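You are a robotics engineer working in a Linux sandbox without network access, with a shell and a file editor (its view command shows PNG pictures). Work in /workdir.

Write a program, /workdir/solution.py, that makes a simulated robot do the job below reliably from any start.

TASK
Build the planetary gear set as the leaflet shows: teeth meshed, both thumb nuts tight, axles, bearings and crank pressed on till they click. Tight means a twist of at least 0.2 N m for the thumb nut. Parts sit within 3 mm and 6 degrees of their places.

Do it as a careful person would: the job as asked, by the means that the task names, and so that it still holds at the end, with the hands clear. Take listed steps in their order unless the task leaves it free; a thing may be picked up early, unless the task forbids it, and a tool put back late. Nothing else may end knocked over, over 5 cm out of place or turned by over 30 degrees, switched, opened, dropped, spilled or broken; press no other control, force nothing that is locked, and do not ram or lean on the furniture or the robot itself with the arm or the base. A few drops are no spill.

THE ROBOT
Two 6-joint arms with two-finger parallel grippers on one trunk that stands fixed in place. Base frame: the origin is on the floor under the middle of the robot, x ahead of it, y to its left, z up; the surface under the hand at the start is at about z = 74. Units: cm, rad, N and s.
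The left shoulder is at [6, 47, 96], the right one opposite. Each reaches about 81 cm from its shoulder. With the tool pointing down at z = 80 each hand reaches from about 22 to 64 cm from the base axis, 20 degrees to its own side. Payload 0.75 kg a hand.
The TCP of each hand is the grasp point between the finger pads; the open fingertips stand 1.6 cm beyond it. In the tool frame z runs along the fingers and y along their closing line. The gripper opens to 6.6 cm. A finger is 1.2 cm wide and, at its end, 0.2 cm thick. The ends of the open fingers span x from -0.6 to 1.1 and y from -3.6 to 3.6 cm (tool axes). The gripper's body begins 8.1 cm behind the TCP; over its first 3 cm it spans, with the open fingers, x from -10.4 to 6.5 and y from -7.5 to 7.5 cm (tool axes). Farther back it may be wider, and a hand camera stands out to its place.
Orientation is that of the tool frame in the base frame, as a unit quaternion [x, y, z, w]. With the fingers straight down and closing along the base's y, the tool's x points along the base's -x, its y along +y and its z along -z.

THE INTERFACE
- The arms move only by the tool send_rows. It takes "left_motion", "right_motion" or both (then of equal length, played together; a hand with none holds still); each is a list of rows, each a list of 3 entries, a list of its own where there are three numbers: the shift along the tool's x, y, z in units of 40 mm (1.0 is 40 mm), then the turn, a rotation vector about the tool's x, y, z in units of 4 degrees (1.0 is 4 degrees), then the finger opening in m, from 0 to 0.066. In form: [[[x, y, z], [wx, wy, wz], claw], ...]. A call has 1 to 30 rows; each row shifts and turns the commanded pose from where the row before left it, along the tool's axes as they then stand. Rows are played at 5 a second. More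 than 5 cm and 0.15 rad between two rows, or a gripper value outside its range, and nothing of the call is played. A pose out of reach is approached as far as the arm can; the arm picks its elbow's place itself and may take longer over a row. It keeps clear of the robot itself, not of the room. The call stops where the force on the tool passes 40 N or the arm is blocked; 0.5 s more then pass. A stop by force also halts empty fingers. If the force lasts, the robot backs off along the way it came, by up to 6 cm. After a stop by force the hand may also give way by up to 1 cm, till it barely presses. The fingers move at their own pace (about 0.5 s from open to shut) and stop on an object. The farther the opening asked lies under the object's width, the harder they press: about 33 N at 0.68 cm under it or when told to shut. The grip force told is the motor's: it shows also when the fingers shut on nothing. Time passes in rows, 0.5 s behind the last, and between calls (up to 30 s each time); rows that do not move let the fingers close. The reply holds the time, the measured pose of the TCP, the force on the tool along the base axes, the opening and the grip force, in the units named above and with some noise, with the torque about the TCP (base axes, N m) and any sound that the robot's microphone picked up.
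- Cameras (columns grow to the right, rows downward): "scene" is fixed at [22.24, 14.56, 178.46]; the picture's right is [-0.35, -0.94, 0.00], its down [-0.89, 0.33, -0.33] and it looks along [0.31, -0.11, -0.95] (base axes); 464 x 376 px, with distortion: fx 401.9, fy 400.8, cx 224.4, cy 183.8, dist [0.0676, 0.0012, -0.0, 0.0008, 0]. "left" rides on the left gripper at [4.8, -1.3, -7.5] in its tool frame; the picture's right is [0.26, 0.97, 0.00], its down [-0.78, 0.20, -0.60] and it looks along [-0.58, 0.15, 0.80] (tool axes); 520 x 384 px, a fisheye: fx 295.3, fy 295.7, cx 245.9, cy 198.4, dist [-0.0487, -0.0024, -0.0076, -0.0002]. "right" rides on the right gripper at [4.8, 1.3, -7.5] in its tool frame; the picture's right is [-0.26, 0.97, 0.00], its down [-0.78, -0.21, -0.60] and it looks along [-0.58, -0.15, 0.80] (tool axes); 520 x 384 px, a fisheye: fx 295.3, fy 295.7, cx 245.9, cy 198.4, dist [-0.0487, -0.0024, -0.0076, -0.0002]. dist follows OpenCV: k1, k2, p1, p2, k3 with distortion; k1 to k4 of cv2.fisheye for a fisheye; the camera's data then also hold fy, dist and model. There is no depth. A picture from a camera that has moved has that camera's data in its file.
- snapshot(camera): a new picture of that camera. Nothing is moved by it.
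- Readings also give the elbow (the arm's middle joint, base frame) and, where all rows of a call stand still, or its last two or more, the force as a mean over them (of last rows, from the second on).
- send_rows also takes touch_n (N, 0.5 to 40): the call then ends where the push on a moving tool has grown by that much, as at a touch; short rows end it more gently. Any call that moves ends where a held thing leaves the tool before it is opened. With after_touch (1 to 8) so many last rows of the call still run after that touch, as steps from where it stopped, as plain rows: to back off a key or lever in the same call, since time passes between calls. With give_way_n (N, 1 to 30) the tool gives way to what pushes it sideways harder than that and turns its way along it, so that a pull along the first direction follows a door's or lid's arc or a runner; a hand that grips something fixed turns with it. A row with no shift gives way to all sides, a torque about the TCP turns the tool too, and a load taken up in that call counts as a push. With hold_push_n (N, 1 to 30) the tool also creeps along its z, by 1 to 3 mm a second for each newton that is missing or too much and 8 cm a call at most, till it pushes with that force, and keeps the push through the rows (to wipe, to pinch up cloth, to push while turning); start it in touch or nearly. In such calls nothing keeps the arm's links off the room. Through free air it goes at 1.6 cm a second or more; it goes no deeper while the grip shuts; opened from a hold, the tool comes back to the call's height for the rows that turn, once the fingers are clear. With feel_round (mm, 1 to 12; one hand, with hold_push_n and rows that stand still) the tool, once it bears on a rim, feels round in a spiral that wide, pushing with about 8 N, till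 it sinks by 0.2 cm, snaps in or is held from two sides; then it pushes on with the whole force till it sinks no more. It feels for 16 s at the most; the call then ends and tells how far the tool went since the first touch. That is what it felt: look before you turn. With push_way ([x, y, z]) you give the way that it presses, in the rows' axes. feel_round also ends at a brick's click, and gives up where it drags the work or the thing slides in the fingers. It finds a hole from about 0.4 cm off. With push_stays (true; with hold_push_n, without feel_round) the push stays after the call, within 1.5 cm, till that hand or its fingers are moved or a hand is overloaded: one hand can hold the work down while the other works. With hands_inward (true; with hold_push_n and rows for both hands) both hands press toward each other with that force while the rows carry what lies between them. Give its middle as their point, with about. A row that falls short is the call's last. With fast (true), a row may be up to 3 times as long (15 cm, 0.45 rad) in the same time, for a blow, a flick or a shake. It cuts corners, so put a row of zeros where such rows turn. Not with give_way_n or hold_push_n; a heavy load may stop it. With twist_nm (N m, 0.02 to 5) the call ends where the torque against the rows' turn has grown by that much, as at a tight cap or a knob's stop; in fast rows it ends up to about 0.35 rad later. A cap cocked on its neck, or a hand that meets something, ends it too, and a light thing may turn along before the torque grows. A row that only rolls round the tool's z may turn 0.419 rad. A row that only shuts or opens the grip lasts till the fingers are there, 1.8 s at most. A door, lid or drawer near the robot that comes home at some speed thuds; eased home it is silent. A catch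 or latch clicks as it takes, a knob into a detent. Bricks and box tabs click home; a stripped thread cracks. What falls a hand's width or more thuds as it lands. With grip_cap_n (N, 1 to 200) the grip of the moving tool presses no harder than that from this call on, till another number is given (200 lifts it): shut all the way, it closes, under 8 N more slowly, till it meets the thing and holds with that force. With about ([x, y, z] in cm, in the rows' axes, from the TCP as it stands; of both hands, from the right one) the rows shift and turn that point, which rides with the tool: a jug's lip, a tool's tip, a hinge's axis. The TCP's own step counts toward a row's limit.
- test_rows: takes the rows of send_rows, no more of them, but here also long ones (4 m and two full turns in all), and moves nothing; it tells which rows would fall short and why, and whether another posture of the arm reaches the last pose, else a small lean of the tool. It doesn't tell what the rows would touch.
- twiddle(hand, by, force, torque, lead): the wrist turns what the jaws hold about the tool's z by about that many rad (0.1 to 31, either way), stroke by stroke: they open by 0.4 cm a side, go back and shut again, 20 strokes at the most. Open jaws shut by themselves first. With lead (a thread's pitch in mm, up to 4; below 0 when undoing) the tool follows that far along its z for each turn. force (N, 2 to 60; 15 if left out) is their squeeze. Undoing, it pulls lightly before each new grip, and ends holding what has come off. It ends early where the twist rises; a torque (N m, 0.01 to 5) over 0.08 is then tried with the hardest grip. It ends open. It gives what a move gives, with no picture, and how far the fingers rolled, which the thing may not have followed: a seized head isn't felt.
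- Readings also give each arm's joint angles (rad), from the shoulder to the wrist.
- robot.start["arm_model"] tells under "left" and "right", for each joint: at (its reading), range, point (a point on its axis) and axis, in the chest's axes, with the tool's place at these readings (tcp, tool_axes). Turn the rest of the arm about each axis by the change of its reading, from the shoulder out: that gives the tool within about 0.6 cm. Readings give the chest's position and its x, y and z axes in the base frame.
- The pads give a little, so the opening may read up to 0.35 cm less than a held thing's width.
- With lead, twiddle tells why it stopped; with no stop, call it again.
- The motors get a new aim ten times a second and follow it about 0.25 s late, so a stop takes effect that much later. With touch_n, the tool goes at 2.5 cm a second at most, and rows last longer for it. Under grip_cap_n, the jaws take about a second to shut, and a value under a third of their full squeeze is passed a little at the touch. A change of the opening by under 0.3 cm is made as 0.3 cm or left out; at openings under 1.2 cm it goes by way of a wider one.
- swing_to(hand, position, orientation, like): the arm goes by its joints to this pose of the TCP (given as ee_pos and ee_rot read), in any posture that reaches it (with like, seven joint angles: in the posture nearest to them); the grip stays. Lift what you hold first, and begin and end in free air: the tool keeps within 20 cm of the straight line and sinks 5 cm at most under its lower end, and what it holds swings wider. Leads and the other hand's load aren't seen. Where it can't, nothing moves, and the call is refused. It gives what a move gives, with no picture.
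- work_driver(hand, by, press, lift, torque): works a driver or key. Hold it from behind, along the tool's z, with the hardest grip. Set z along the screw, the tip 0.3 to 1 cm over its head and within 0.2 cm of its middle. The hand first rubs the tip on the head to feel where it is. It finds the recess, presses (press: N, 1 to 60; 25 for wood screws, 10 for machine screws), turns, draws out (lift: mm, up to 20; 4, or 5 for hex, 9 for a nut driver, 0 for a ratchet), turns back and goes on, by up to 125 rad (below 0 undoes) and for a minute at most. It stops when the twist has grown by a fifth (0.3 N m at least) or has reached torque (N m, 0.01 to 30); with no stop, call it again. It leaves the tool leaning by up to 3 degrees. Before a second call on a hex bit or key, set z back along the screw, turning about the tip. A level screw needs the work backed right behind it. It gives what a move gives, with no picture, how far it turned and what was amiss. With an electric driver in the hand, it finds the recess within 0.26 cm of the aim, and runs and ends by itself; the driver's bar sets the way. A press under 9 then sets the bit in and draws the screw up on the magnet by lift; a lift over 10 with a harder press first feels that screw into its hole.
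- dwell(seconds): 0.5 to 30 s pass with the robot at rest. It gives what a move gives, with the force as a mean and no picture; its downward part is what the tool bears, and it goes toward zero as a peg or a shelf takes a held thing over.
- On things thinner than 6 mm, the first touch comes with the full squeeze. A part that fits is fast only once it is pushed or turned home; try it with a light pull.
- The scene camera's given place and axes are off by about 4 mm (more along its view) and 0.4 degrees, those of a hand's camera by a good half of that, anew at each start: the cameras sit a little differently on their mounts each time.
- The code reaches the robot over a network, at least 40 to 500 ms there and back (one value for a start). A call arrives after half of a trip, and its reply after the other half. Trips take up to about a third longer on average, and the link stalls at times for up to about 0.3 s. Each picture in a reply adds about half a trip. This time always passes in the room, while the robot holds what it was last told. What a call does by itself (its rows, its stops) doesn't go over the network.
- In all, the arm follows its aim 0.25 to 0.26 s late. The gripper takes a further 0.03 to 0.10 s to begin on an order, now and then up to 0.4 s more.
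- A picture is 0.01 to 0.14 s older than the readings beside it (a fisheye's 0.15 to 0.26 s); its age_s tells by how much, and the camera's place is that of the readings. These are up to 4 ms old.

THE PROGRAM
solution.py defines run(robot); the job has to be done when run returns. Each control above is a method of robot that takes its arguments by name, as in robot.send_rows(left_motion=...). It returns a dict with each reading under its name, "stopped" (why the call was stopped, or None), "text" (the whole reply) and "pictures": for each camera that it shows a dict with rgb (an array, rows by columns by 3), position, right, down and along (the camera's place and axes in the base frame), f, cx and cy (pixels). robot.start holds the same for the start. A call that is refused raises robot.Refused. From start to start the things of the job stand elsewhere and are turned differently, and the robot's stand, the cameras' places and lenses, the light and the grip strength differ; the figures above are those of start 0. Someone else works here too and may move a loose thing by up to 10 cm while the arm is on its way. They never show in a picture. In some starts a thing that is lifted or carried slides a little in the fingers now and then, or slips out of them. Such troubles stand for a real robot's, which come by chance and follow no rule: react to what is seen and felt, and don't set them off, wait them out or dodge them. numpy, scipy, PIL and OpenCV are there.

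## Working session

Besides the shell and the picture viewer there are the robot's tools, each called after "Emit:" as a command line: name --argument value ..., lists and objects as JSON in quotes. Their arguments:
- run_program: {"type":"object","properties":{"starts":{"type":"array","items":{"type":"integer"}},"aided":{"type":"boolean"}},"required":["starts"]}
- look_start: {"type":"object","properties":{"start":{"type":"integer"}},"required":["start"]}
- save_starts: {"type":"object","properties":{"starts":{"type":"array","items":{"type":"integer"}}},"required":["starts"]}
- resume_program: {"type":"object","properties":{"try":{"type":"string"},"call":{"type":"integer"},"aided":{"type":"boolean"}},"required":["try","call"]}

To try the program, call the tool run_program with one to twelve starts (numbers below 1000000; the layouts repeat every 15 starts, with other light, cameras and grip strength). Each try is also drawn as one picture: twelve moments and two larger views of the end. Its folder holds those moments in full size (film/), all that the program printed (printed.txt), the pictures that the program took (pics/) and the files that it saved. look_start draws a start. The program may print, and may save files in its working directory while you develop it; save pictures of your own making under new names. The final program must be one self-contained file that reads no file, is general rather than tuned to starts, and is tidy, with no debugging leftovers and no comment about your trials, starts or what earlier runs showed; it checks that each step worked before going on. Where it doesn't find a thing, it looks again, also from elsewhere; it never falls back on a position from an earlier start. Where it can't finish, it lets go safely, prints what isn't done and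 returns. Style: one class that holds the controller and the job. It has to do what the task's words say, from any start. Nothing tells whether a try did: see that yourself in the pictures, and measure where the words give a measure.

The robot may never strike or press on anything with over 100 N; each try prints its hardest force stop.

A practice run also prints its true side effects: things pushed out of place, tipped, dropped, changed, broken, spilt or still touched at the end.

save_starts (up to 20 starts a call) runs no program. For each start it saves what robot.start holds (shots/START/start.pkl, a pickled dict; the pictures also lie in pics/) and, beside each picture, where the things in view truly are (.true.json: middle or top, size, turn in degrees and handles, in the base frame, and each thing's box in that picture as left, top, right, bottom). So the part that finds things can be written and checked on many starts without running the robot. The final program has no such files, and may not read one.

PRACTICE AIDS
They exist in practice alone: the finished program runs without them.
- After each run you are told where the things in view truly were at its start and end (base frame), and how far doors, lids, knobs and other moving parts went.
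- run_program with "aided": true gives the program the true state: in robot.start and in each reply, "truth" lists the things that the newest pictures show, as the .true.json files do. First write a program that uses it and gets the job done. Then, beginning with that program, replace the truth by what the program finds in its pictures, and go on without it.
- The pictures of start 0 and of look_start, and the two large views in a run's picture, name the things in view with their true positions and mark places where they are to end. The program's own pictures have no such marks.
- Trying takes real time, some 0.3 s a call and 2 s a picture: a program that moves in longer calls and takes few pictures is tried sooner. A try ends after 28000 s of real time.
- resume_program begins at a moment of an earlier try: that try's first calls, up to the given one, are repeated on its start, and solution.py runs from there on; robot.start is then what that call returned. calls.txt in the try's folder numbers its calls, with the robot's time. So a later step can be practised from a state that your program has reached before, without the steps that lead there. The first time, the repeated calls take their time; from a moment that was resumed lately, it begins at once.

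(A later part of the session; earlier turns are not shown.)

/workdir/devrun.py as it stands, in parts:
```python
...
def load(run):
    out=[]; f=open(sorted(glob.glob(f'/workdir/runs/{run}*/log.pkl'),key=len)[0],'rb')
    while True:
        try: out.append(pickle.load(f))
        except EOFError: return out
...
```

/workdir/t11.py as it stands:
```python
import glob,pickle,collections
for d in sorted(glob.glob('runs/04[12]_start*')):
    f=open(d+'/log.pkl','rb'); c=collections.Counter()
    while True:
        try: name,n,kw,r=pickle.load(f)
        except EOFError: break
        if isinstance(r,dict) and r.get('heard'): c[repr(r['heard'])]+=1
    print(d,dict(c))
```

Emit:
run_program --starts '[30,42,48,63,78,32,34,36,38,41,43,44]'

```text
start 30: the program ran to its end; ended at 1917 s after 1258 calls; force stops 0; side effects: none; picture: runs/043_start30/film.png
truly, at the start (base frame, cm): gear set base middle [58.7, -8.9, 77.9], turned -60.0 degrees; planet gear middle [44.9, 14.8, 75.3], turned -82.0 degrees; planet gear middle [43.2, 23.9, 75.3], turned -72.0 degrees; planet gear middle [60.1, 24.6, 75.3], turned -102.0 degrees; planet gear middle [54.9, 37.5, 75.3], turned -48.0 degrees; ring gear middle [56.4, 13.2, 74.7], turned -96.0 degrees; sun gear middle [64.1, -28.7, 78.5], turned -84.0 degrees; bridge bar middle [67.9, 15.6, 74.5], turned -85.0 degrees; spacer sleeve middle [54.2, -23.7, 75.7], turned -95.0 degrees; spacer sleeve middle [57.1, -32.4, 75.7], turned -118.0 degrees; shaft collar middle [52.6, -39.9, 74.5], turned -119.0 degrees; planet axle middle [68.5, -26.7, 76.3], turned -84.0 degrees; planet axle middle [68.9, -30.9, 76.3], turned -84.0 degrees; planet axle middle [69.3, -35.1, 76.3], turned -84.0 degrees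; planet axle middle [69.8, -39.2, 76.3], turned -84.0 degrees; ball bearing middle [64.7, -34.6, 76.5], turned -84.0 degrees
truly, at the end (base frame, cm): gear set base middle [46.2, -21.3, 77.9], turned -95.0 degrees; planet gear middle [45.9, -24.9, 77.2], turned -81.0 degrees; planet gear middle [46.5, -17.7, 77.2], turned -109.0 degrees; planet gear middle [49.7, -21.6, 77.2], turned -138.0 degrees; planet gear middle [42.6, -20.9, 77.2], turned -112.0 degrees; ring gear middle [46.1, -21.1, 76.5], turned -70.0 degrees; sun gear middle [46.2, -21.3, 79.0], turned -111.0 degrees; bridge bar middle [46.2, -21.2, 79.7], turned 85.0 degrees; spacer sleeve middle [45.4, -29.2, 77.5], turned -94.0 degrees; spacer sleeve middle [46.9, -13.3, 77.5], turned -96.0 degrees; planet axle middle [42.6, -21.0, 76.7], turned -28.0 degrees; planet axle middle [49.7, -21.6, 76.7], turned -79.0 degrees; ball bearing middle [46.2, -21.2, 80.0], turned -58.0 degrees; thumb nut middle [46.9, -13.3, 80.9], turned -105.0 degrees; thumb nut middle [45.5, -29.2, 80.9], turned 102.0 degrees; crank wheel middle [46.2, -21.3, 82.7], turned -75.0 degrees
Trying again: the plate isn't where it was.
DONE 1258 2435

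start 42: the program ran to its end; ended at 1915 s after 1261 calls; force stops 0; side effects: none; picture: runs/043_start42/film.png
truly, at the start (base frame, cm): gear set base middle [62.9, -8.3, 77.9], turned -116.0 degrees; planet gear middle [43.3, 27.5, 75.3], turned -102.0 degrees; planet gear middle [46.5, 34.5, 75.3], turned -60.0 degrees; planet gear middle [55.5, 24.1, 75.3], turned -90.0 degrees; planet gear middle [61.9, 35.3, 75.3], turned -46.0 degrees; ring gear middle [48.3, 12.9, 74.7], turned -96.0 degrees; sun gear middle [62.8, -32.2, 78.5], turned -67.0 degrees; bridge bar middle [70.5, 15.8, 74.5], turned -73.0 degrees; spacer sleeve middle [54.0, -24.7, 75.7], turned -77.0 degrees; spacer sleeve middle [53.9, -32.4, 75.7], turned -96.0 degrees; shaft collar middle [50.4, -32.2, 74.5], turned -99.0 degrees; planet axle middle [66.5, -29.0, 76.3], turned -67.0 degrees; planet axle middle [68.1, -32.9, 76.3], turned -67.0 degrees; planet axle middle [69.7, -36.8, 76.3], turned -67.0 degrees; planet axle middle [71.3, -40.6, 76.3], turned -67.0 degrees; ball bearing middle [65.1, -37.7, 76.5], turned -67.0 degrees
truly, at the end (base frame, cm): gear set base middle [46.5, -17.7, 77.9], turned -96.0 degrees; planet gear middle [46.1, -21.3, 77.2], turned -112.0 degrees; planet gear middle [50.1, -18.0, 77.2], turned -112.0 degrees; planet gear middle [46.8, -14.1, 77.2], turned -143.0 degrees; planet gear middle [42.9, -17.3, 77.2], turned -112.0 degrees; ring gear middle [46.5, -17.7, 76.5], turned -61.0 degrees; sun gear middle [46.5, -17.7, 79.0], turned -49.0 degrees; bridge bar middle [46.5, -17.7, 79.7], turned 84.0 degrees; spacer sleeve middle [47.3, -9.8, 77.5], turned -51.0 degrees; spacer sleeve middle [45.6, -25.6, 77.5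], turned -87.0 degrees; planet axle middle [50.1, -18.0, 76.7], turned -70.0 degrees; planet axle middle [42.9, -17.3, 76.7], turned 3.0 degrees; thumb nut middle [45.6, -25.6, 80.9], turned 158.0 degrees; ball bearing middle [46.5, -17.7, 80.0], turned -35.0 degrees; thumb nut middle [47.3, -9.7, 80.9], turned -107.0 degrees; crank wheel middle [46.5, -17.7, 82.7], turned -21.0 degrees
DONE 1261 2523

start 48: the program ran to its end; ended at 2367 s after 1609 calls; force stops 0; side effects: none; picture: runs/043_start48/film.png
truly, at the start (base frame, cm): gear set base middle [61.7, -6.6, 77.9], turned -82.0 degrees; planet gear middle [47.1, 25.0, 75.3], turned -87.0 degrees; planet gear middle [48.4, 37.0, 75.3], turned -115.0 degrees; planet gear middle [57.6, 26.9, 75.3], turned -86.0 degrees; planet gear middle [57.0, 38.3, 75.3], turned -91.0 degrees; ring gear middle [50.8, 13.2, 74.7], turned -95.0 degrees; sun gear middle [64.1, -25.6, 78.5], turned -98.0 degrees; bridge bar middle [68.0, 20.9, 74.5], turned -92.0 degrees; spacer sleeve middle [57.1, -25.2, 75.7], turned -107.0 degrees; spacer sleeve middle [47.3, -23.2, 75.7], turned -69.0 degrees; shaft collar middle [42.8, -31.8, 74.5], turned -94.0 degrees; planet axle middle [68.9, -24.8, 76.3], turned -98.0 degrees; planet axle middle [68.3, -28.9, 76.3], turned -98.0 degrees; planet axle middle [67.7, -33.1, 76.3], turned -98.0 degrees; planet axle middle [67.2, -37.2, 76.3], turned -98.0 degrees; ball bearing middle [63.3, -31.6, 76.5], turned -98.0 degrees
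truly, at the end (base frame, cm): gear set base middle [43.1, -18.0, 77.9], turned -111.0 degrees; planet gear middle [41.8, -21.4, 77.2], turned -176.0 degrees; planet gear middle [46.5, -19.4, 77.2], turned -176.0 degrees; planet gear middle [44.5, -14.7, 77.2], turned -175.0 degrees; planet gear middle [39.8, -16.7, 77.2], turned -145.0 degrees; ring gear middle [43.1, -18.0, 76.5], turned -74.0 degrees; sun gear middle [43.1, -18.0, 79.0], turned -111.0 degrees; bridge bar middle [43.2, -18.0, 79.7], turned 68.0 degrees; spacer sleeve middle [46.0, -10.6, 77.5], turned -98.0 degrees; spacer sleeve middle [40.2, -25.4, 77.5], turned -92.0 degrees; planet axle middle [39.8, -16.7, 76.7], turned -39.0 degrees; planet axle middle [46.5, -19.3, 76.7], turned -148.0 degrees; ball bearing middle [43.2, -18.0, 80.0], turned -96.0 degrees; thumb nut middle [46.0, -10.6, 80.9], turned -75.0 degrees; thumb nut middle [40.2, -25.5, 80.9], turned 23.0 degrees; crank wheel middle [43.1, -18.0, 82.7], turned -64.0 degrees
Trying again: the planet isn't where it was.
Trying again: the bridge doesn't go onto its seat.
Trying again: the plate isn't where it was.
Trying again: the plate isn't where it was.
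DONE 1609 3421

start 63: the program ran to its end; ended at 2543 s after 1516 calls; force stops 0; side effects: none; picture: runs/043_start63/film.png
truly, at the start (base frame, cm): gear set base middle [61.7, -6.6, 77.9], turned -82.0 degrees; planet gear middle [47.1, 25.0, 75.3], turned -87.0 degrees; planet gear middle [48.4, 37.0, 75.3], turned -115.0 degrees; planet gear middle [57.6, 26.9, 75.3], turned -86.0 degrees; planet gear middle [57.0, 38.3, 75.3], turned -91.0 degrees; ring gear middle [50.8, 13.2, 74.7], turned -95.0 degrees; sun gear middle [64.1, -25.6, 78.5], turned -98.0 degrees; bridge bar middle [68.0, 20.9, 74.5], turned -92.0 degrees; spacer sleeve middle [57.1, -25.2, 75.7], turned -107.0 degrees; spacer sleeve middle [47.3, -23.2, 75.7], turned -69.0 degrees; shaft collar middle [42.8, -31.8, 74.5], turned -94.0 degrees; planet axle middle [68.9, -24.8, 76.3], turned -98.0 degrees; planet axle middle [68.3, -28.9, 76.3], turned -98.0 degrees; planet axle middle [67.7, -33.1, 76.3], turned -98.0 degrees; planet axle middle [67.2, -37.2, 76.3], turned -98.0 degrees; ball bearing middle [63.3, -31.6, 76.5], turned -98.0 degrees
truly, at the end (base frame, cm): gear set base middle [47.9, -17.7, 77.9], turned -86.0 degrees; planet gear middle [48.1, -21.3, 77.2], turned -99.0 degrees; planet gear middle [51.5, -17.5, 77.2], turned -159.0 degrees; planet gear middle [47.7, -14.1, 77.2], turned -129.0 degrees; planet gear middle [44.3, -17.9, 77.2], turned -158.0 degrees; ring gear middle [48.0, -17.8, 76.5], turned -81.0 degrees; sun gear middle [47.9, -17.7, 79.0], turned -77.0 degrees; bridge bar middle [48.0, -17.7, 79.7], turned 93.0 degrees; spacer sleeve middle [48.5, -25.7, 77.5], turned -87.0 degrees; spacer sleeve middle [47.5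, -9.7, 77.5], turned -59.0 degrees; planet axle middle [44.3, -17.9, 76.7], turned -32.0 degrees; planet axle middle [51.5, -17.5, 76.7], turned -97.0 degrees; ball bearing middle [48.0, -17.7, 80.0], turned -73.0 degrees; thumb nut middle [48.4, -25.7, 80.9], turned 144.0 degrees; thumb nut middle [47.4, -9.7, 80.9], turned -140.0 degrees; crank wheel middle [47.9, -17.7, 82.7], turned -65.0 degrees
Trying again: the axle doesn't go onto its seat.
Trying again: the axle isn't where it was.
Trying again: the planet isn't where it was.
DONE 1516 2998

start 78: the program ran to its end; ended at 1894 s after 1303 calls; force stops 0; side effects: none; picture: runs/043_start78/film.png
truly, at the start (base frame, cm): gear set base middle [61.7, -6.6, 77.9], turned -82.0 degrees; planet gear middle [47.1, 25.0, 75.3], turned -87.0 degrees; planet gear middle [48.4, 37.0, 75.3], turned -115.0 degrees; planet gear middle [57.6, 26.9, 75.3], turned -86.0 degrees; planet gear middle [57.0, 38.3, 75.3], turned -91.0 degrees; ring gear middle [50.8, 13.2, 74.7], turned -95.0 degrees; sun gear middle [64.1, -25.6, 78.5], turned -98.0 degrees; bridge bar middle [68.0, 20.9, 74.5], turned -92.0 degrees; spacer sleeve middle [57.1, -25.2, 75.7], turned -107.0 degrees; spacer sleeve middle [47.3, -23.2, 75.7], turned -69.0 degrees; shaft collar middle [42.8, -31.8, 74.5], turned -94.0 degrees; planet axle middle [68.9, -24.8, 76.3], turned -98.0 degrees; planet axle middle [68.3, -28.9, 76.3], turned -98.0 degrees; planet axle middle [67.7, -33.1, 76.3], turned -98.0 degrees; planet axle middle [67.2, -37.2, 76.3], turned -98.0 degrees; ball bearing middle [63.3, -31.6, 76.5], turned -98.0 degrees
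truly, at the end (base frame, cm): gear set base middle [47.3, -17.2, 77.9], turned -78.0 degrees; planet gear middle [48.1, -20.8, 77.2], turned -155.0 degrees; planet gear middle [50.9, -16.5, 77.2], turned 176.0 degrees; planet gear middle [46.6, -13.7, 77.2], turned -95.0 degrees; planet gear middle [43.8, -18.0, 77.2], turned -155.0 degrees; ring gear middle [47.4, -17.1, 76.5], turned -44.0 degrees; sun gear middle [47.3, -17.2, 79.0], turned -91.0 degrees; bridge bar middle [47.3, -17.2, 79.7], turned 102.0 degrees; spacer sleeve middle [45.7, -9.4, 77.5], turned -81.0 degrees; spacer sleeve middle [48.9, -25.0, 77.5], turned -84.0 degrees; planet axle middle [43.8, -18.0, 76.7], turned -34.0 degrees; ball bearing middle [47.3, -17.2, 80.0], turned -79.0 degrees; thumb nut middle [45.7, -9.4, 80.9], turned -69.0 degrees; thumb nut middle [49.0, -25.1, 80.9], turned -99.0 degrees; crank wheel middle [47.3, -17.2, 82.7], turned -59.0 degrees; crank grip middle [48.2, -18.7, 84.5], turned -30.0 degrees
Trying again: the plate isn't where it was.
DONE 1303 2352

start 32: the program ran to its end; ended at 1638 s after 1113 calls; force stops 0; side effects: none; picture: runs/043_start32/film.png
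truly, at the start (base frame, cm): gear set base middle [50.0, -13.8, 77.9], turned -110.0 degrees; planet gear middle [37.4, 21.2, 75.3], turned -95.0 degrees; planet gear middle [45.0, 30.6, 75.3], turned -100.0 degrees; planet gear middle [47.0, 20.1, 75.3], turned -78.0 degrees; planet gear middle [52.9, 29.1, 75.3], turned -85.0 degrees; ring gear middle [49.7, 7.8, 74.7], turned -100.0 degrees; sun gear middle [61.5, -37.0, 78.5], turned -102.0 degrees; bridge bar middle [64.1, 15.4, 74.5], turned -81.0 degrees; spacer sleeve middle [63.4, -18.9, 75.7], turned -90.0 degrees; spacer sleeve middle [52.9, -38.1, 75.7], turned -95.0 degrees; shaft collar middle [46.3, -31.9, 74.5], turned -112.0 degrees; planet axle middle [66.3, -36.5, 76.3], turned -102.0 degrees; planet axle middle [65.4, -40.6, 76.3], turned -102.0 degrees; planet axle middle [64.6, -44.7, 76.3], turned -102.0 degrees; planet axle middle [63.8, -48.8, 76.3], turned -102.0 degrees; ball bearing middle [60.3, -42.9, 76.5], turned -102.0 degrees
truly, at the end (base frame, cm): gear set base middle [46.5, -15.4, 77.9], turned -97.0 degrees; planet gear middle [46.1, -18.9, 77.2], turned -144.0 degrees; planet gear middle [50.1, -15.8, 77.2], turned -175.0 degrees; planet gear middle [46.9, -11.7, 77.2], turned -113.0 degrees; planet gear middle [42.9, -15.0, 77.2], turned -144.0 degrees; ring gear middle [46.4, -15.5, 76.5], turned -152.0 degrees; sun gear middle [46.5, -15.3, 79.0], turned -77.0 degrees; bridge bar middle [46.5, -15.3, 79.7], turned 83.0 degrees; spacer sleeve middle [47.5, -7.4, 77.5], turned -80.0 degrees; spacer sleeve middle [45.6, -23.3, 77.5], turned -81.0 degrees; planet axle middle [42.9, -14.9, 76.7], turned -59.0 degrees; planet axle middle [50.1, -15.8, 76.7], turned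 -48.0 degrees; ball bearing middle [46.5, -15.3, 80.0], turned -74.0 degrees; thumb nut middle [47.4, -7.4, 80.9], turned -110.0 degrees; thumb nut middle [45.5, -23.3, 80.9], turned -174.0 degrees; crank wheel middle [46.5, -15.3, 82.7], turned -48.0 degrees
Trying again: a place of the bridge is out of reach.
DONE 1113 2090

start 34: the program ran to its end; ended at 2314 s after 1346 calls; force stops 0; side effects: none; picture: runs/043_start34/film.png
truly, at the start (base frame, cm): gear set base middle [62.6, -7.3, 77.9], turned -72.0 degrees; planet gear middle [46.7, 24.9, 75.3], turned -102.0 degrees; planet gear middle [46.6, 35.0, 75.3], turned -56.0 degrees; planet gear middle [57.9, 24.9, 75.3], turned -68.0 degrees; planet gear middle [57.8, 33.1, 75.3], turned -70.0 degrees; ring gear middle [51.6, 13.7, 74.7], turned -94.0 degrees; sun gear middle [62.0, -30.4, 78.5], turned -65.0 degrees; bridge bar middle [67.8, 17.8, 74.5], turned -101.0 degrees; spacer sleeve middle [51.8, -25.3, 75.7], turned -102.0 degrees; spacer sleeve middle [54.5, -33.5, 75.7], turned -120.0 degrees; shaft collar middle [44.5, -32.4, 74.5], turned -103.0 degrees; planet axle middle [65.6, -27.1, 76.3], turned -65.0 degrees; planet axle middle [67.3, -30.9, 76.3], turned -65.0 degrees; planet axle middle [69.1, -34.7, 76.3], turned -65.0 degrees; planet axle middle [70.9, -38.6, 76.3], turned -65.0 degrees; ball bearing middle [64.6, -35.9, 76.5], turned -65.0 degrees
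truly, at the end (base frame, cm): gear set base middle [49.5, -19.5, 77.9], turned -63.0 degrees; planet gear middle [51.1, -22.7, 77.2], turned -155.0 degrees; planet gear middle [52.7, -17.8, 77.2], turned -88.0 degrees; planet gear middle [47.8, -16.3, 77.2], turned -114.0 degrees; planet gear middle [46.3, -20.9, 77.4], turned -127.0 degrees; ring gear middle [49.7, -19.5, 76.5], turned -88.0 degrees; sun gear middle [49.8, -19.3, 79.1], turned -36.0 degrees; bridge bar middle [67.8, 17.8, 74.5], turned -101.0 degrees; spacer sleeve middle [56.8, -39.3, 75.7], turned -118.0 degrees; spacer sleeve middle [54.5, -33.5, 75.7], turned -120.0 degrees; shaft collar middle [44.5, -32.4, 74.5], turned -103.0 degrees; thumb nut middle [59.8, -45.3, 74.7], turned -135.0 degrees; ball bearing middle [66.1, -40.4, 76.5], turned -64.0 degrees; thumb nut middle [42.7, -26.0, 74.7], turned -82.0 degrees; crank wheel middle [47.9, -43.4, 75.2], turned -63.0 degrees; crank grip middle [42.1, -35.7, 75.4], turned -81.0 degrees
Trying again: the planet isn't where it was.
Trying again: the planet doesn't go onto its seat.
Trying again: the planet doesn't go onto its seat.
Trying again: the planet doesn't go onto its seat.
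Trying again: the planet doesn't go onto its seat.
Trying again: the sun isn't where it was.
FAILED 10 RuntimeError('the sun is nowhere to be seen') 1344 2940

start 36: the program ran to its end; ended at 2058 s after 1322 calls; force stops 0; side effects: none; picture: runs/043_start36/film.png
truly, at the start (base frame, cm): gear set base middle [56.0, -9.3, 77.9], turned -85.0 degrees; planet gear middle [47.0, 26.0, 75.3], turned -57.0 degrees; planet gear middle [46.5, 33.0, 75.3], turned -84.0 degrees; planet gear middle [59.3, 25.6, 75.3], turned -62.0 degrees; planet gear middle [69.6, 31.9, 75.3], turned -88.0 degrees; ring gear middle [51.4, 13.3, 74.7], turned -97.0 degrees; sun gear middle [63.6, -31.4, 78.5], turned -101.0 degrees; bridge bar middle [68.3, 12.9, 74.5], turned -78.0 degrees; spacer sleeve middle [43.2, -19.3, 75.7], turned -68.0 degrees; spacer sleeve middle [48.5, -32.5, 75.7], turned -99.0 degrees; shaft collar middle [51.1, -40.9, 74.5], turned -105.0 degrees; planet axle middle [68.4, -30.8, 76.3], turned -101.0 degrees; planet axle middle [67.6, -35.0, 76.3], turned -101.0 degrees; planet axle middle [66.8, -39.1, 76.3], turned -101.0 degrees; planet axle middle [66.0, -43.2, 76.3], turned -101.0 degrees; ball bearing middle [62.4, -37.3, 76.5], turned -101.0 degrees
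truly, at the end (base frame, cm): gear set base middle [48.5, -18.1, 77.9], turned -55.0 degrees; planet gear middle [50.5, -21.1, 77.2], turned -98.0 degrees; planet gear middle [46.4, -15.2, 77.2], turned -97.0 degrees; planet gear middle [51.4, -16.1, 77.2], turned -99.0 degrees; planet gear middle [45.5, -20.2, 77.2], turned -156.0 degrees; ring gear middle [48.5, -18.2, 76.5], turned -118.0 degrees; sun gear middle [48.5, -18.1, 79.0], turned -75.0 degrees; bridge bar middle [48.5, -18.1, 79.7], turned -55.0 degrees; spacer sleeve middle [43.9, -11.5, 77.5], turned -61.0 degrees; spacer sleeve middle [53.1, -24.7, 77.5], turned -89.0 degrees; planet axle middle [45.5, -20.2, 76.7], turned -39.0 degrees; ball bearing middle [48.5, -18.1, 80.0], turned -70.0 degrees; thumb nut middle [53.0, -24.7, 80.9], turned -112.0 degrees; thumb nut middle [43.9, -11.6, 80.9], turned -78.0 degrees; crank wheel middle [48.5, -18.1, 82.7], turned -77.0 degrees; crank grip middle [48.8, -19.8, 84.5], turned -71.0 degrees
Trying again: the planet isn't where it was.
Trying again: the plate isn't where it was.
Trying again: the plate isn't where it was.
DONE 1322 2737

start 38: the program ran to its end; ended at 2048 s after 1336 calls; force stops 0; side effects: none; picture: runs/043_start38/film.png
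truly, at the start (base frame, cm): gear set base middle [61.8, -7.3, 77.9], turned -96.0 degrees; planet gear middle [46.9, 25.1, 75.3], turned -89.0 degrees; planet gear middle [44.5, 31.9, 75.3], turned -106.0 degrees; planet gear middle [56.9, 26.7, 75.3], turned -88.0 degrees; planet gear middle [52.4, 35.6, 75.3], turned -54.0 degrees; ring gear middle [51.3, 13.2, 74.7], turned -105.0 degrees; sun gear middle [64.9, -29.4, 78.5], turned -87.0 degrees; bridge bar middle [65.7, 17.5, 74.5], turned -79.0 degrees; spacer sleeve middle [58.5, -25.0, 75.7], turned -65.0 degrees; spacer sleeve middle [52.3, -34.0, 75.7], turned -78.0 degrees; shaft collar middle [58.9, -35.5, 74.5], turned -126.0 degrees; planet axle middle [69.5, -27.6, 76.3], turned -87.0 degrees; planet axle middle [69.7, -31.8, 76.3], turned -87.0 degrees; planet axle middle [69.9, -36.0, 76.3], turned -87.0 degrees; planet axle middle [70.1, -40.2, 76.3], turned -87.0 degrees; ball bearing middle [65.2, -35.3, 76.5], turned -87.0 degrees
truly, at the end (base frame, cm): gear set base middle [48.9, -18.1, 77.9], turned -93.0 degrees; planet gear middle [48.7, -21.6, 77.2], turned -79.0 degrees; planet gear middle [49.0, -14.4, 77.2], turned -169.0 degrees; planet gear middle [52.5, -18.2, 77.2], turned -139.0 degrees; planet gear middle [45.3, -17.9, 77.2], turned -108.0 degrees; ring gear middle [48.9, -18.2, 76.5], turned -58.0 degrees; sun gear middle [48.9, -18.1, 79.0], turned -105.0 degrees; bridge bar middle [48.9, -18.1, 79.7], turned 87.0 degrees; spacer sleeve middle [49.3, -10.1, 77.5], turned -52.0 degrees; spacer sleeve middle [48.5, -26.0, 77.5], turned -72.0 degrees; shaft collar middle [48.9, -18.1, 80.9], turned -102.0 degrees; planet axle middle [45.3, -17.9, 76.7], turned -49.0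 degrees; planet axle middle [52.5, -18.2, 76.7], turned -86.0 degrees; ball bearing middle [48.9, -18.1, 80.0], turned -75.0 degrees; thumb nut middle [49.3, -10.1, 80.9], turned -62.0 degrees; thumb nut middle [48.5, -26.1, 80.9], turned 104.0 degrees
Trying again: the ring isn't home.
Trying again: the ring isn't home.
DONE 1336 2575

start 41: the program ran to its end; ended at 2083 s after 1282 calls; force stops 0; side effects: none; picture: runs/043_start41/film.png
truly, at the start (base frame, cm): gear set base middle [59.9, -7.8, 77.9], turned -81.0 degrees; planet gear middle [48.6, 26.3, 75.3], turned -96.0 degrees; planet gear middle [46.8, 34.3, 75.3], turned -110.0 degrees; planet gear middle [60.8, 22.3, 75.3], turned -79.0 degrees; planet gear middle [60.4, 31.9, 75.3], turned -66.0 degrees; ring gear middle [49.3, 14.0, 74.7], turned -95.0 degrees; sun gear middle [65.0, -25.0, 78.5], turned -103.0 degrees; bridge bar middle [68.6, 15.9, 74.5], turned -92.0 degrees; spacer sleeve middle [42.6, -21.9, 75.7], turned -88.0 degrees; spacer sleeve middle [45.8, -26.2, 75.7], turned -122.0 degrees; shaft collar middle [63.4, -42.7, 74.5], turned -79.0 degrees; planet axle middle [69.8, -24.5, 76.3], turned -103.0 degrees; planet axle middle [68.9, -28.6, 76.3], turned -103.0 degrees; planet axle middle [68.0, -32.7, 76.3], turned -103.0 degrees; planet axle middle [67.0, -36.8, 76.3], turned -103.0 degrees; ball bearing middle [63.7, -30.8, 76.5], turned -103.0 degrees
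truly, at the end (base frame, cm): gear set base middle [46.6, -18.8, 77.9], turned -94.0 degrees; planet gear middle [46.4, -22.3, 77.2], turned -106.0 degrees; planet gear middle [50.2, -19.0, 77.2], turned -167.0 degrees; planet gear middle [46.9, -15.2, 77.2], turned -106.0 degrees; planet gear middle [43.0, -18.5, 77.2], turned -105.0 degrees; ring gear middle [46.7, -18.9, 76.5], turned -48.0 degrees; sun gear middle [46.6, -18.8, 79.0], turned -85.0 degrees; bridge bar middle [46.7, -18.8, 79.7], turned 86.0 degrees; spacer sleeve middle [47.1, -10.8, 77.5], turned -83.0 degrees; spacer sleeve middle [46.1, -26.7, 77.5], turned -127.0 degrees; planet axle middle [43.0, -18.6, 76.7], turned -106.0 degrees; planet axle middle [50.2, -19.0, 76.7], turned -80.0 degrees; ball bearing middle [46.7, -18.8, 80.0], turned -82.0 degrees; thumb nut middle [47.1, -10.8, 80.9], turned -129.0 degrees; thumb nut middle [46.1, -26.8, 80.9], turned -155.0 degrees; crank wheel middle [46.6, -18.8, 82.7], turned -55.0 degrees
Trying again: the nut isn't where it was.
Trying again: the plate isn't where it was.
Trying again: the plate isn't where it was.
DONE 1282 2447

start 43: the program ran to its end; ended at 2214 s after 1329 calls; force stops 0; side effects: none; picture: runs/043_start43/film.png
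truly, at the start (base frame, cm): gear set base middle [55.8, -9.4, 77.9], turned -120.0 degrees; planet gear middle [47.2, 25.4, 75.3], turned -105.0 degrees; planet gear middle [46.0, 35.3, 75.3], turned -116.0 degrees; planet gear middle [60.4, 25.7, 75.3], turned -82.0 degrees; planet gear middle [69.7, 33.8, 75.3], turned -62.0 degrees; ring gear middle [50.6, 13.4, 74.7], turned -98.0 degrees; sun gear middle [62.0, -28.1, 78.5], turned -94.0 degrees; bridge bar middle [67.1, 18.3, 74.5], turned -83.0 degrees; spacer sleeve middle [53.5, -24.9, 75.7], turned -72.0 degrees; spacer sleeve middle [48.5, -24.1, 75.7], turned -105.0 degrees; shaft collar middle [52.1, -42.3, 74.5], turned -84.0 degrees; planet axle middle [66.6, -26.9, 76.3], turned -94.0 degrees; planet axle middle [66.4, -31.1, 76.3], turned -94.0 degrees; planet axle middle [66.1, -35.3, 76.3], turned -94.0 degrees; planet axle middle [65.9, -39.5, 76.3], turned -94.0 degrees; ball bearing middle [61.6, -34.1, 76.5], turned -94.0 degrees
truly, at the end (base frame, cm): gear set base middle [46.5, -25.3, 77.9], turned -98.0 degrees; planet gear middle [46.0, -28.8, 77.2], turned -117.0 degrees; planet gear middle [50.1, -25.8, 77.2], turned -146.0 degrees; planet gear middle [47.1, -21.7, 77.2], turned -145.0 degrees; planet gear middle [43.0, -24.9, 77.3], turned -133.0 degrees; ring gear middle [46.6, -25.1, 76.6], turned -106.0 degrees; sun gear middle [46.6, -25.2, 79.0], turned -115.0 degrees; bridge bar middle [46.6, -25.3, 79.7], turned 82.0 degrees; spacer sleeve middle [45.4, -33.2, 77.5], turned -94.0 degrees; spacer sleeve middle [47.7, -17.4, 77.5], turned -91.0 degrees; planet axle middle [43.0, -24.8, 76.7], turned -108.0 degrees; ball bearing middle [46.6, -25.3, 80.0], turned -89.0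 degrees; thumb nut middle [47.7, -17.4, 80.9], turned -81.0 degrees; thumb nut middle [45.4, -33.2, 80.9], turned -117.0 degrees; crank wheel middle [46.6, -25.2, 82.7], turned -123.0 degrees; crank grip middle [45.7, -26.6, 84.6], turned -27.0 degrees
Trying again: the bridge isn't where it was.
Trying again: the knob doesn't go onto its seat.
DONE 1329 2760

start 44: the program ran to its end; ended at 2474 s after 1487 calls; force stops 1, the hardest at 44 N; side effects: none; picture: runs/043_start44/film.png
truly, at the start (base frame, cm): gear set base middle [62.1, -8.7, 77.9], turned -99.0 degrees; planet gear middle [47.0, 25.5, 75.3], turned -84.0 degrees; planet gear middle [47.9, 37.6, 75.3], turned -83.0 degrees; planet gear middle [64.5, 29.5, 75.3], turned -58.0 degrees; planet gear middle [61.1, 36.7, 75.3], turned -94.0 degrees; ring gear middle [55.3, 11.7, 74.7], turned -95.0 degrees; sun gear middle [64.5, -30.4, 78.5], turned -107.0 degrees; bridge bar middle [69.4, 15.5, 74.5], turned -99.0 degrees; spacer sleeve middle [42.8, -12.9, 75.7], turned -128.0 degrees; spacer sleeve middle [46.4, -28.0, 75.7], turned -112.0 degrees; shaft collar middle [45.7, -33.1, 74.5], turned -96.0 degrees; planet axle middle [69.4, -30.3, 76.3], turned -107.0 degrees; planet axle middle [68.1, -34.4, 76.3], turned -107.0 degrees; planet axle middle [66.9, -38.4, 76.3], turned -107.0 degrees; planet axle middle [65.7, -42.4, 76.3], turned -107.0 degrees; ball bearing middle [62.8, -36.2, 76.5], turned -107.0 degrees
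truly, at the end (base frame, cm): gear set base middle [49.4, -17.9, 77.9], turned -96.0 degrees; planet gear middle [49.0, -21.5, 77.2], turned -160.0 degrees; planet gear middle [49.8, -14.4, 77.2], turned -129.0 degrees; planet gear middle [53.0, -18.3, 77.2], turned -100.0 degrees; planet gear middle [45.8, -17.5, 77.2], turned -97.0 degrees; ring gear middle [49.4, -18.0, 76.5], turned -78.0 degrees; sun gear middle [49.4, -17.9, 79.0], turned -96.0 degrees; bridge bar middle [49.4, -18.0, 79.7], turned 84.0 degrees; spacer sleeve middle [48.5, -25.9, 77.5], turned -151.0 degrees; spacer sleeve middle [50.3, -10.0, 77.5], turned -127.0 degrees; planet axle middle [45.8, -17.5, 76.7], turned -25.0 degrees; planet axle middle [53.0, -18.3, 76.7], turned -86.0 degrees; ball bearing middle [49.4, -18.0, 80.0], turned -90.0 degrees; thumb nut middle [48.6, -25.9, 80.9], turned -107.0 degrees; thumb nut middle [50.2, -10.0, 80.9], turned -142.0 degrees; crank wheel middle [49.4, -18.0, 82.7], turned -79.0 degrees
Trying again: the bearing slipped out of the fingers.
Trying again: the planet slipped out of the fingers.
Trying again: the knob isn't home.
DONE 1487 3295
```

```bash
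cd /workdir; python3 t11.py >/dev/null; sed -i 's/04\[12\]/043/' t11.py; python3 t11.py; awk '/===== 5 /{f=1} f' runs/043_start34/say.txt | grep -v "^    rub\|spot plate\|held\|fetch\|pass\|File\|^ *[~^]\|CHECK\|lay " | cut -c1-140 | head -120
```

```text
runs/043_start30 {"'snap'": 8}
runs/043_start32 {"'snap'": 8}
runs/043_start34 {"'snap'": 6, "'pop'": 2}
runs/043_start36 {"'snap'": 8}
runs/043_start38 {"'snap'": 8}
runs/043_start41 {"'snap'": 8}
runs/043_start42 {"'snap'": 8}
runs/043_start43 {"'snap'": 8}
runs/043_start44 {"'snap'": 10, "'thud'": 1, "'pop'": 2, "'snap, pop'": 1}
runs/043_start48 {"'snap'": 9, "'pop'": 1}
runs/043_start63 {"'snap'": 8}
runs/043_start78 {"'snap'": 8}
===== 5 ring 406 617
    spot ring 0.94 161 [ 0.7  0.6 -0.3] [-0.   0.   9.9] 
    spot ring 0.82 66 [-0.1  0.2 -0.2] [-0.2  0.   0.5] 
    gripped ring [ 0.5 -0.3 -0.5] 1.3 8.0 
    spot ring 0.88 178 [-0.3 -1.  -0.4] [-0.1  0.2 -0.2] 
    spot ring 0.81 85 [ 0.7  0.  -0. ] [0.2 0.3 9.5] 
    gripped ring [ 0.5 -0.  -0.7] 1.3 0.0 
    spot ring 0.91 239 [1.3 0.7 0.4] [-0.2  0.2 -0.2] 
    OFF ring [-0.1  1.4  0.4] 
===== 6 planet 464 696
    spot planet 0.95 91 [ 1.6  0.1 -0.8] [-0.3 -0.3 -0.2] 
    spot planet 0.92 81 [ 0.5  0.  -0.7] [-0.  -0.3  0.3] 
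    gripped planet [-0.6  0.3 -0.7] 1.57 12.0 
    spot planet 0.92 82 [-1.1  0.  -0.6] [-0.1 -0.2  0.2] 
    spot planet 0.93 75 [ 0.9  0.8 -1.1] [ 0.1 -0.1  0.2] 
    gripped planet [1.3 0.7 1.3] 1.65 16.0 
    phases [-12.2] 
    spot ring 0.87 123 [-0.  -0.3  0.4] [ 0.2  0.3 10.2] 
    phases [-12.1] 
    entered planet True 7.43 
    slide [ 1.8  0.6 15.9] [-2.3 -0.5  9.3] 
    slide [ 1.5  0.2 15. ] [2.8 1.7 7.3] 
    slide [ 1.6  0.3 14.5] [2.2 1.2 5.5] 
    slide [ 2.2  0.1 10.3] [-2.5 -1.3  9.7] 
    slide [ 2.2  0.4 10.3] [-0.5 -1.   5.4] 
    slide [ 2.5  0.4 10.3] [-7.5 -4.2 11.4] 
    slide [2.1 0.1 6.4] [5.3 2.2 3.6] 
    slide [ 1.5 -0.3  2.3] [ 1.5 -0.4  1.3] 
    spot planet 0.76 71 [0.1 0.5 1.4] [ 0.1 -0.2 11.5] 
    OFF planet [-0.4  0.3  1.4] 
===== 7 planet 530 796
    spot planet 0.94 91 [ 0.6  0.3 -0.7] [-0.2 -0.4 -0.4] 
    spot planet 0.91 82 [ 0.7  0.2 -1.2] [ 0.  -0.3  0.1] 
    gripped planet [-0.2 -0.2  0.7] 1.68 12.0 
    spot planet 0.85 79 [-1.2  0.4 -0.9] [ 0.1 -0.3 29.2] 
    spot planet 0.91 75 [ 0.7  0.7 -0.9] [-0.1 -0.   0.1] 
    gripped planet [-1.2 -0.4 -0.5] 1.62 16.0 
    phases [9.7] 
    spot ring 0.81 128 [ 4.2 -1.   0.4] [-0.3 -0.2 -0.5] 
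    phases [-1.6] 
    entered planet True 4.78 
    slide [ 0.8  0.2 14.3] [ 0.6 -1.1  2.5] 
    slide [ 1.4 -0.1  5.6] [-0.1 -0.6  1.8] 
    slide [1.1 0.3 3.3] [ 0.1 -1.5  2.3] 
    slide [1.1 0.3 2.8] [2.2 0.3 2.1] 
    spot planet 0.6 58 [-0.   0.4  2.5] [-0.   0.  25.6] 
    OFF planet [-0.4  0.1  2.5] 
===== 8 planet 592 870
    spot planet 0.96 91 [ 0.7  0.3 -0.7] [-0.1 -0.4 -0.2] 
    spot planet 0.0 0 [0. 0. 0.] [0. 0. 0.] 
    MISHAP the planet isn't where it was 
    sought planet [46.5 35.1 75. ] 0.74 
    checked planet 0.86 [43.4 28.3 74. ] [-0.1  0.1 10. ] 
    spot planet 0.95 90 [ 0.8  0.2 -1.1] [-0.3 -0.2 30. ] 
    spot planet 0.99 85 [ 0.3 -0.1 -0.3] [-0.2 -0.3 -0. ] 
    gripped planet [ 0.3 -0.8 -0.4] 1.62 12.0 
    spot planet 0.88 83 [-0.5  0.3 -1.3] [-0.  -0.2 30.5] 
    spot planet 0.9 77 [ 0.6  0.4 -0.5] [-0.1 -0.  -0.6] 
    gripped planet [1.  1.  1.9] 1.68 16.0 
    phases [2.2] 
    spot ring 0.75 111 [-0.1  1.9 -0. ] [-0.1  0.4  9.7] 
    phases [7.6] 
    entered planet True 4.16 
    slide [ 0.3 -0.3 12.4] [-0.1 -0.2  0.7] 
    slide [1.3 0.2 0.8] [-1.  -1.   2.3] 
    spot planet 0.67 50 [ 0.1 -0.1  2.5] [ 0.1 -0.  -0.1] 
    OFF planet [0.1 0.1 2.5] 
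===== 9 planet 684 985
    spot planet 0.94 93 [ 0.   0.6 -0.7] [-0.  -0.4  0.3] 
    spot planet 0.93 79 [ 0.6  0.2 -1. ] [-0.2 -0.3 29.8] 
    gripped planet [ 1.7 -0.7 -0.7] 1.62 12.0 
    spot planet 0.89 82 [-0.7 -0.1 -0.8] [ 0.1 -0.3 -0.5] 
    spot planet 0.87 78 [ 0.6  0.5 -0.8] [-0.  -0.  -0.4] 
    gripped planet [-0.  -0.1  2.5] 1.57 16.0 
    phases [13.9] 
    spot ring 0.88 104 [-0.1 -0.   0.1] [ 0.1 -0.1  9.7] 
    phases [13.] 
    entered planet True 5.8 
    slide [ 0.2 -0.3 12.9] [-0.6 -1.4  6.8] 
    slide [ 0.1 -0.4 13. ] [ 0.1 -0.9  6.5] 
    slide [ 0.2 -0.4 12.8] [0.  0.6 8.3] 
    slide [ 0.2 -0.6 12.9] [ 0.6  0.6 10.6] 
    slide [ 0.2 -0.6 12.9] [ 0.4 -0.6  9.5] 
    slide [ 0.2 -0.7 12.8] [-0.6 -0.7 10.2] 
    phases [13.] 
    spot ring 0.87 118 [-2.1 -1.5  0. ] [-0.1  0.2  0.5] 
    phases [-13.8] 
    entered planet True 3.88 
    slide [ 0.1 -0.1 16.2] [-1.6 -2.   5.9] 
    slide [ 0.5  0.4 12.9] [-6.9 -4.7 13.5] 
    slide [ 0.1 -0.1 13. ] [-0.1  1.   5.2] 
    slide [ 1.8  0.4 11.9] [-11.4  -6.2  21.8] 
    slide [ 1.2  0.3 12.2] [-4.7 -2.5  6.6] 
    slide [ 1.   0.1 12.5] [-1.5 -0.9 10.5] 
    slide [ 0.8  0.1 12.6] [-1.1 -1.3  7.1] 
    slide [ 0.8 -0.1 12.5] [-0.4  0.7 12.7] 
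    phases [-13.8] 
    spot ring 0.92 114 [0.8 0.7 0. ] [ 0.2 -0.1  1.2] 
    phases [-11.4] 
    entered planet False 2.23 
    MISHAP the planet doesn't go onto its seat 
    spot planet 0.91 101 [ 0.4  0.9 -0.5] [ 0.3 -0.2  0.6] 
    spot planet 0.86 81 [ 0.6  0.3 -0.7] [-0.1 -0.1 -0.6] 
    gripped planet [0.2 1.2 1.4] 1.57 4.0 
    phases [-11.4] 
    spot ring 0.82 118 [-0.1 -0.3  0. ] [-0.   0.1  9.9] 
    phases [-11.2] 
    entered planet True 3.82 
    slide [-0.1  0.1 13.9] [-1.7 -0.3  2.2] 
    slide [ 0.6  0.6 10.7] [-9.5 -5.2 18.8] 
    slide [ 0.6  0.3 10.7] [-4.8 -3.8  8.4] 
    slide [ 0.5  0.3 10.7] [-1.4 -1.1 10.7] 
    slide [ 0.4  0.3 10.7] [-2.8 -2.4  9. ] 
    slide [ 0.5  0.4 10.7] [-1.  -1.6 11.7] 
    slide [ 0.6  0.3 10.7] [-1.8 -0.7 12.5] 
    phases [-11.2] 
    spot ring 0.77 109 [-0.8 -0.3  0.1] [ 0.  -0.2  1.3] 
    phases [-7.3] 
    entered planet True 3.42 
    slide [ 0.2 -0.  15. ] [-0.3 -0.7  1.8] 
```

```bash
cd /workdir && awk '/===== 9 /{f=1} f' runs/043_start34/say.txt | grep -v "^    rub\|held\|fetch\|pass\|File\|^ *[~^]\|CHECK\|lay \|slide\|spot planet" | cut -c1-140 | sed -n 18,200p; python3 - <<'E'
from devrun import *
for run in ('043_start34','043_start44','043_start48'):
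  for name,n,kw,r in load(run):
    if isinstance(r,dict) and r.get('heard'): print(run,n,r.get('heard'),r['right_ee_pos'],r['right_gripper_width'],r['right_force'],(r['stopped'] or '')[:60])
E
grep "=====" runs/043_start34/say.txt runs/043_start44/say.txt runs/043_start48/say.txt | awk '{printf "%s:%s:%s ", $2,$3,$4} END{print ""}'
```

```text
    entered planet False 2.23 
    MISHAP the planet doesn't go onto its seat 
    gripped planet [0.2 1.2 1.4] 1.57 4.0 
    phases [-11.4] 
    spot plate 0.76 113 [-0.5  0.2 -0.3] [-0.2  0.   0.3] [0.2 0.1 0.3] 
    spot ring 0.82 118 [-0.1 -0.3  0. ] [-0.   0.1  9.9] 
    phases [-11.2] 
    entered planet True 3.82 
    phases [-11.2] 
    spot plate 0.74 102 [ 0.  -0.  -0.5] [-0.3  0.1  0.1] [0.2 0.1 0.3] 
    spot ring 0.77 109 [-0.8 -0.3  0.1] [ 0.  -0.2  1.3] 
    phases [-7.3] 
    entered planet True 3.42 
    phases [-7.3] 
    spot plate 0.69 133 [-1.2 -0.7  0. ] [ 0.1 -0.2  0.3] [0.1 0.1 0.3] 
    spot ring 0.92 137 [ 0.7 -0.1 -0.2] [-0.3  0.1  0.7] 
    phases [-4.] 
    entered planet True 4.82 
    MISHAP the planet doesn't go onto its seat 
    gripped planet [ 1.1  1.2 -0.2] 1.57 4.0 
    phases [-4.] 
    spot plate 0.66 120 [-3.  -2.3 -0. ] [-0.  -0.2 -0.1] [0.2 0.1 0.2] 
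    spot ring 0.75 113 [-0.3  0.1 -0.1] [-0.1  0.2  0.6] 
    phases [-3.1] 
    entered planet True 5.0 
    phases [-3.1] 
    spot plate 0.65 83 [-0.1 -0.2 -1. ] [0.1 0.1 1.2] [0.2 0.1 0.3] 
    spot ring 0.71 100 [-0.4 -0.5  0.3] [ 0.  -0.5 -0.6] 
    phases [-3.9] 
    entered planet True 3.11 
    phases [-3.9] 
    spot plate 0.7 120 [-0.8 -1.2  0.1] [ 0.6 -0.2 -0. ] [0.2 0.1 0.2] 
    spot ring 0.75 114 [ 0.   0.6 -0.2] [-0.3  0.4  0.2] 
    phases [-4.7] 
    entered planet True 3.35 
    MISHAP the planet doesn't go onto its seat 
    gripped planet [-0.2  0.9  0.3] 1.57 4.0 
    phases [-4.7] 
    spot plate 0.69 124 [-1.8 -1.3  0.2] [ 0.2 -0.2  0.1] [0.2 0.1 0.2] 
    spot ring 0.73 113 [ 0.3 -0.1 -0.2] [0.  0.2 0.7] 
    phases [-1.9] 
    entered planet True 6.11 
    phases [-1.9] 
    spot plate 0.66 100 [-2.1 -1.5  0.2] [ 0.3 -0.2  0.4] [0.2 0.1 0.3] 
    spot ring 0.74 111 [-0.2 -0.   0. ] [0.1 0.1 9.1] 
    phases [-4.6] 
    entered planet True 3.93 
    phases [-4.6] 
    spot plate 0.68 123 [-1.9 -1.   0.2] [ 0.1 -0.1  0.3] [0.1 0.1 0.3] 
    spot ring 0.88 133 [0.8 0.1 0.1] [ 0.2 -0.2  0.9] 
    phases [-1.1] 
    entered planet True 4.2 
    MISHAP the planet doesn't go onto its seat 
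    gripped planet [ 0.   0.4 -0.7] 1.57 4.0 
    phases [-1.1] 
    spot plate 0.66 107 [-1.  -1.3  0.3] [ 0.4 -0.2  0.4] [0.2 0.1 0.3] 
    spot ring 0.74 110 [-0.6 -0.1 -0.1] [-0.2  0.2 -0.4] 
    phases [-2.8] 
    entered planet True 4.25 
    phases [-2.8] 
    spot plate 0.59 83 [ 1.   0.9 -0.4] [-0.3  0.1 -0.2] [0.2 0.1 0.3] 
    spot ring 0.74 107 [-0.1 -0.8  0.2] [ 0.3 -0.5  1.5] 
    phases [3.6] 
    entered planet True 3.7 
    spot plate 0.91 175 [-1.  -0.7 -0.8] [ 0.2 -0.1 -0.2] [0.2 0.1 0.4] 
    OFF planet [-0.1  0.1  3. ] 
===== 10 sun 1121 2470
    spot sun 0.84 76 [-4.2 -2.2 -0.1] [ 0.   0.  -0.8] 
    spot sun 0.77 57 [ 0.1 -0.1 -0.6] [-0.  -0.1 -0.1] 
    gripped sun [ 0.1 -0.1  1.6] 1.62 8.0 
    phases [ -9.5  13.4 -14.4   7.1] 
    spot plate 0.73 194 [ 0.3  0.6 -0.1] [-0.1 -0.1 -0. ] [0.1 0.1 0.2] 
    phases [-6.7 12.  10.7  7.1] 
    entered sun True 4.98 
    spot plate 0.73 151 [-0.1 -0.2 -0.7] [-0.   0.2  0.2] [0.1 0.1 0.4] 
    spot sun 0.48 30 [-0.   0.3  0.2] [-0.3 -0.4  0.9] 
    spot plate 0.72 209 [0.1 0.4 0.6] [ 0.1 -0.4 -0. ] [0.1 0.1 0.3] 
    spot sun 0.43 32 [ 0.7 -0.4  1.6] [0.1 0.  0.6] 
    spot plate 0.69 227 [-1.2 -0.9 -0.5] [-0.2  0.3 -0.2] [0.1 0.1 0.3] 
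    spot sun 0.47 35 [0.  0.6 1.4] [-0.2  0.4 31.6] 
    MISHAP the sun isn't where it was 
    sought sun [ 49.2 -19.4  75. ] 0.44 
    checked sun 0.39 [ 49.2 -19.3  75.6] [-0.  0. 10.] 
    sought sun [ 48. -20.  74.] 0.35 
    checked sun 0.43 [ 49.2 -19.3  75.6] [-0.1  0.  10. ] 
    sought sun [ 62. -12.  74.] 0.08 
    sought sun [44. -4. 74.] 0.0 
    sought sun [ 62. -32.  74.] 0.0 
    sought sun [ 48. -42.  74.] 0.0 
    sought sun [44.  4. 74.] 0.05 
    sought sun [ 68. -38.  74.] 0.0 
    sought sun [62. 12. 74.] 0.13 
    sought sun [ 60. -52.  74.] 0.0 
    sought sun [48. 20. 74.] 0.0 
    sought sun [62. 32. 74.] 0.09 
    sought sun [68. 38. 74.] 0.2 
    sought sun [48. 42. 74.] 0.0 
    sought sun [60. 52. 74.] 0.0 
Traceback (most recent call last):
RuntimeError: the sun is nowhere to be seen

FAILED 10 RuntimeError('the sun is nowhere to be seen')
043_start34 198 snap [51.71, -17.46, 77.39] 1.35 [2.7, 0.8, 21.5] 
043_start34 265 snap [53.52, -20.74, 77.52] 0.68 [2.9, 1.7, 22.1] 
043_start34 317 snap [50.27, -14.15, 77.41] 0.68 [3.7, 3.3, 25.3] 
043_start34 370 snap [55.08, -15.9, 77.39] 0.68 [4.8, 3.7, 31.2] 
043_start34 403 snap [47.38, -18.41, 78.21] 0.65 [0.5, -1.1, 18.8] 
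043_start34 1092 pop [46.62, -20.54, 80.32] 1.57 [-0.6, -1.5, 4.8] 
043_start34 1093 snap [46.64, -20.52, 80.29] 1.57 [-8.4, -4.9, 19.7] 
043_start34 1094 pop [46.63, -20.52, 80.3] 1.57 [-0.9, -0.9, 4.9] 
043_start44 237 snap [49.35, -19.11, 77.49] 1.36 [-2.7, -2.0, 15.1] 
043_start44 273 snap [48.79, -22.76, 78.3] 0.65 [1.3, 0.0, 15.9] 
043_start44 308 snap [49.08, -15.65, 78.0] 0.68 [4.2, 3.3, 10.5] 
043_start44 359 snap [52.89, -19.45, 77.49] 0.68 [-0.9, -0.4, 29.6] 
043_start44 408 snap [45.83, -18.72, 77.8] 0.68 [-0.2, 0.0, 20.0] 
043_start44 671 thud [32.58, -46.08, 96.04] 6.57 [1.0, 0.1, -0.9] stopped in row 4 (left hand): the held thing left the tool; 
043_start44 1030 snap [49.4, -19.02, 81.88] 1.39 [0.6, 0.0, 20.9] 
043_start44 1301 snap [49.63, -17.55, 83.66] 5.2 [0.5, -0.1, 17.2] 
043_start44 1374 pop [50.92, -19.79, 87.47] 0.0 [-2.3, -2.4, 33.7] 
043_start44 1375 snap [50.93, -19.64, 87.66] 0.0 [-1.1, -0.4, 1.7] 
043_start44 1388 pop [50.89, -19.69, 87.48] 0.0 [2.5, 0.5, 32.0] 
043_start44 1480 snap [50.63, -19.59, 87.57] 0.0 [1.8, 0.3, 17.4] 
043_start44 1484 snap, pop [50.49, -19.58, 87.45] 0.0 [-1.2, -0.8, 33.5] 
043_start44 1485 snap [50.48, -19.5, 87.8] 0.0 [-4.0, -2.6, -0.7] 
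043_start48 220 snap [48.52, -18.19, 77.52] 1.36 [2.4, 1.7, 20.1] 
043_start48 273 snap [47.81, -21.89, 77.52] 0.68 [4.8, 2.3, 27.8] 
043_start48 324 snap [48.61, -14.66, 77.54] 0.64 [-1.6, -1.5, 21.9] 
043_start48 387 snap [51.89, -18.74, 77.6] 0.68 [-4.0, -2.5, 17.9] 
043_start48 422 snap [44.14, -18.81, 78.06] 0.66 [5.5, 3.5, 16.2] 
043_start48 1190 snap [47.87, -18.26, 81.92] 1.36 [-1.1, -0.7, 20.6] 
043_start48 1525 snap [43.08, -17.76, 84.7] 0.0 [1.3, 0.9, 20.4] 
043_start48 1593 pop [44.77, -19.53, 87.55] 0.0 [0.2, 0.2, 33.9] 
043_start48 1604 snap [44.18, -19.46, 87.67] 0.0 [-1.4, 0.1, 16.9] 
043_start48 1606 snap [44.15, -19.44, 87.56] 0.0 [-1.1, -0.5, 24.2] 
-2:0:0 -1:68:106 0:bearing:162 1:axle:205 2:axle:268 3:axle:320 4:axle:373 5:ring:406 6:planet:464 7:planet:530 8:planet:592 9:planet:684 10:sun:1121 -2:0:0 -1:67:101 0:bearing:185 1:axle:243 2:axle:276 3:axle:311 4:axle:362 5:ring:411 6:planet:467 7:planet:528 8:planet:593 9:planet:654 10:sun:760 11:sleeve:793 12:sleeve:828 13:bridge:867 14:bearing:959 15:nut:1036 16:nut:1126 17:collar:1235 18:crank:1274 19:knob:1309 -2:0:0 -1:67:94 0:bearing:182 1:axle:226 2:axle:276 3:axle:327 4:axle:390 5:ring:425 6:planet:482 7:planet:558 8:planet:697 9:planet:771 10:sun:846 11:sleeve:881 12:sleeve:916 13:bridge:950 14:bearing:1149 15:nut:1196 16:nut:1326 17:collar:1451 18:crank:1484 19:knob:1531 
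```

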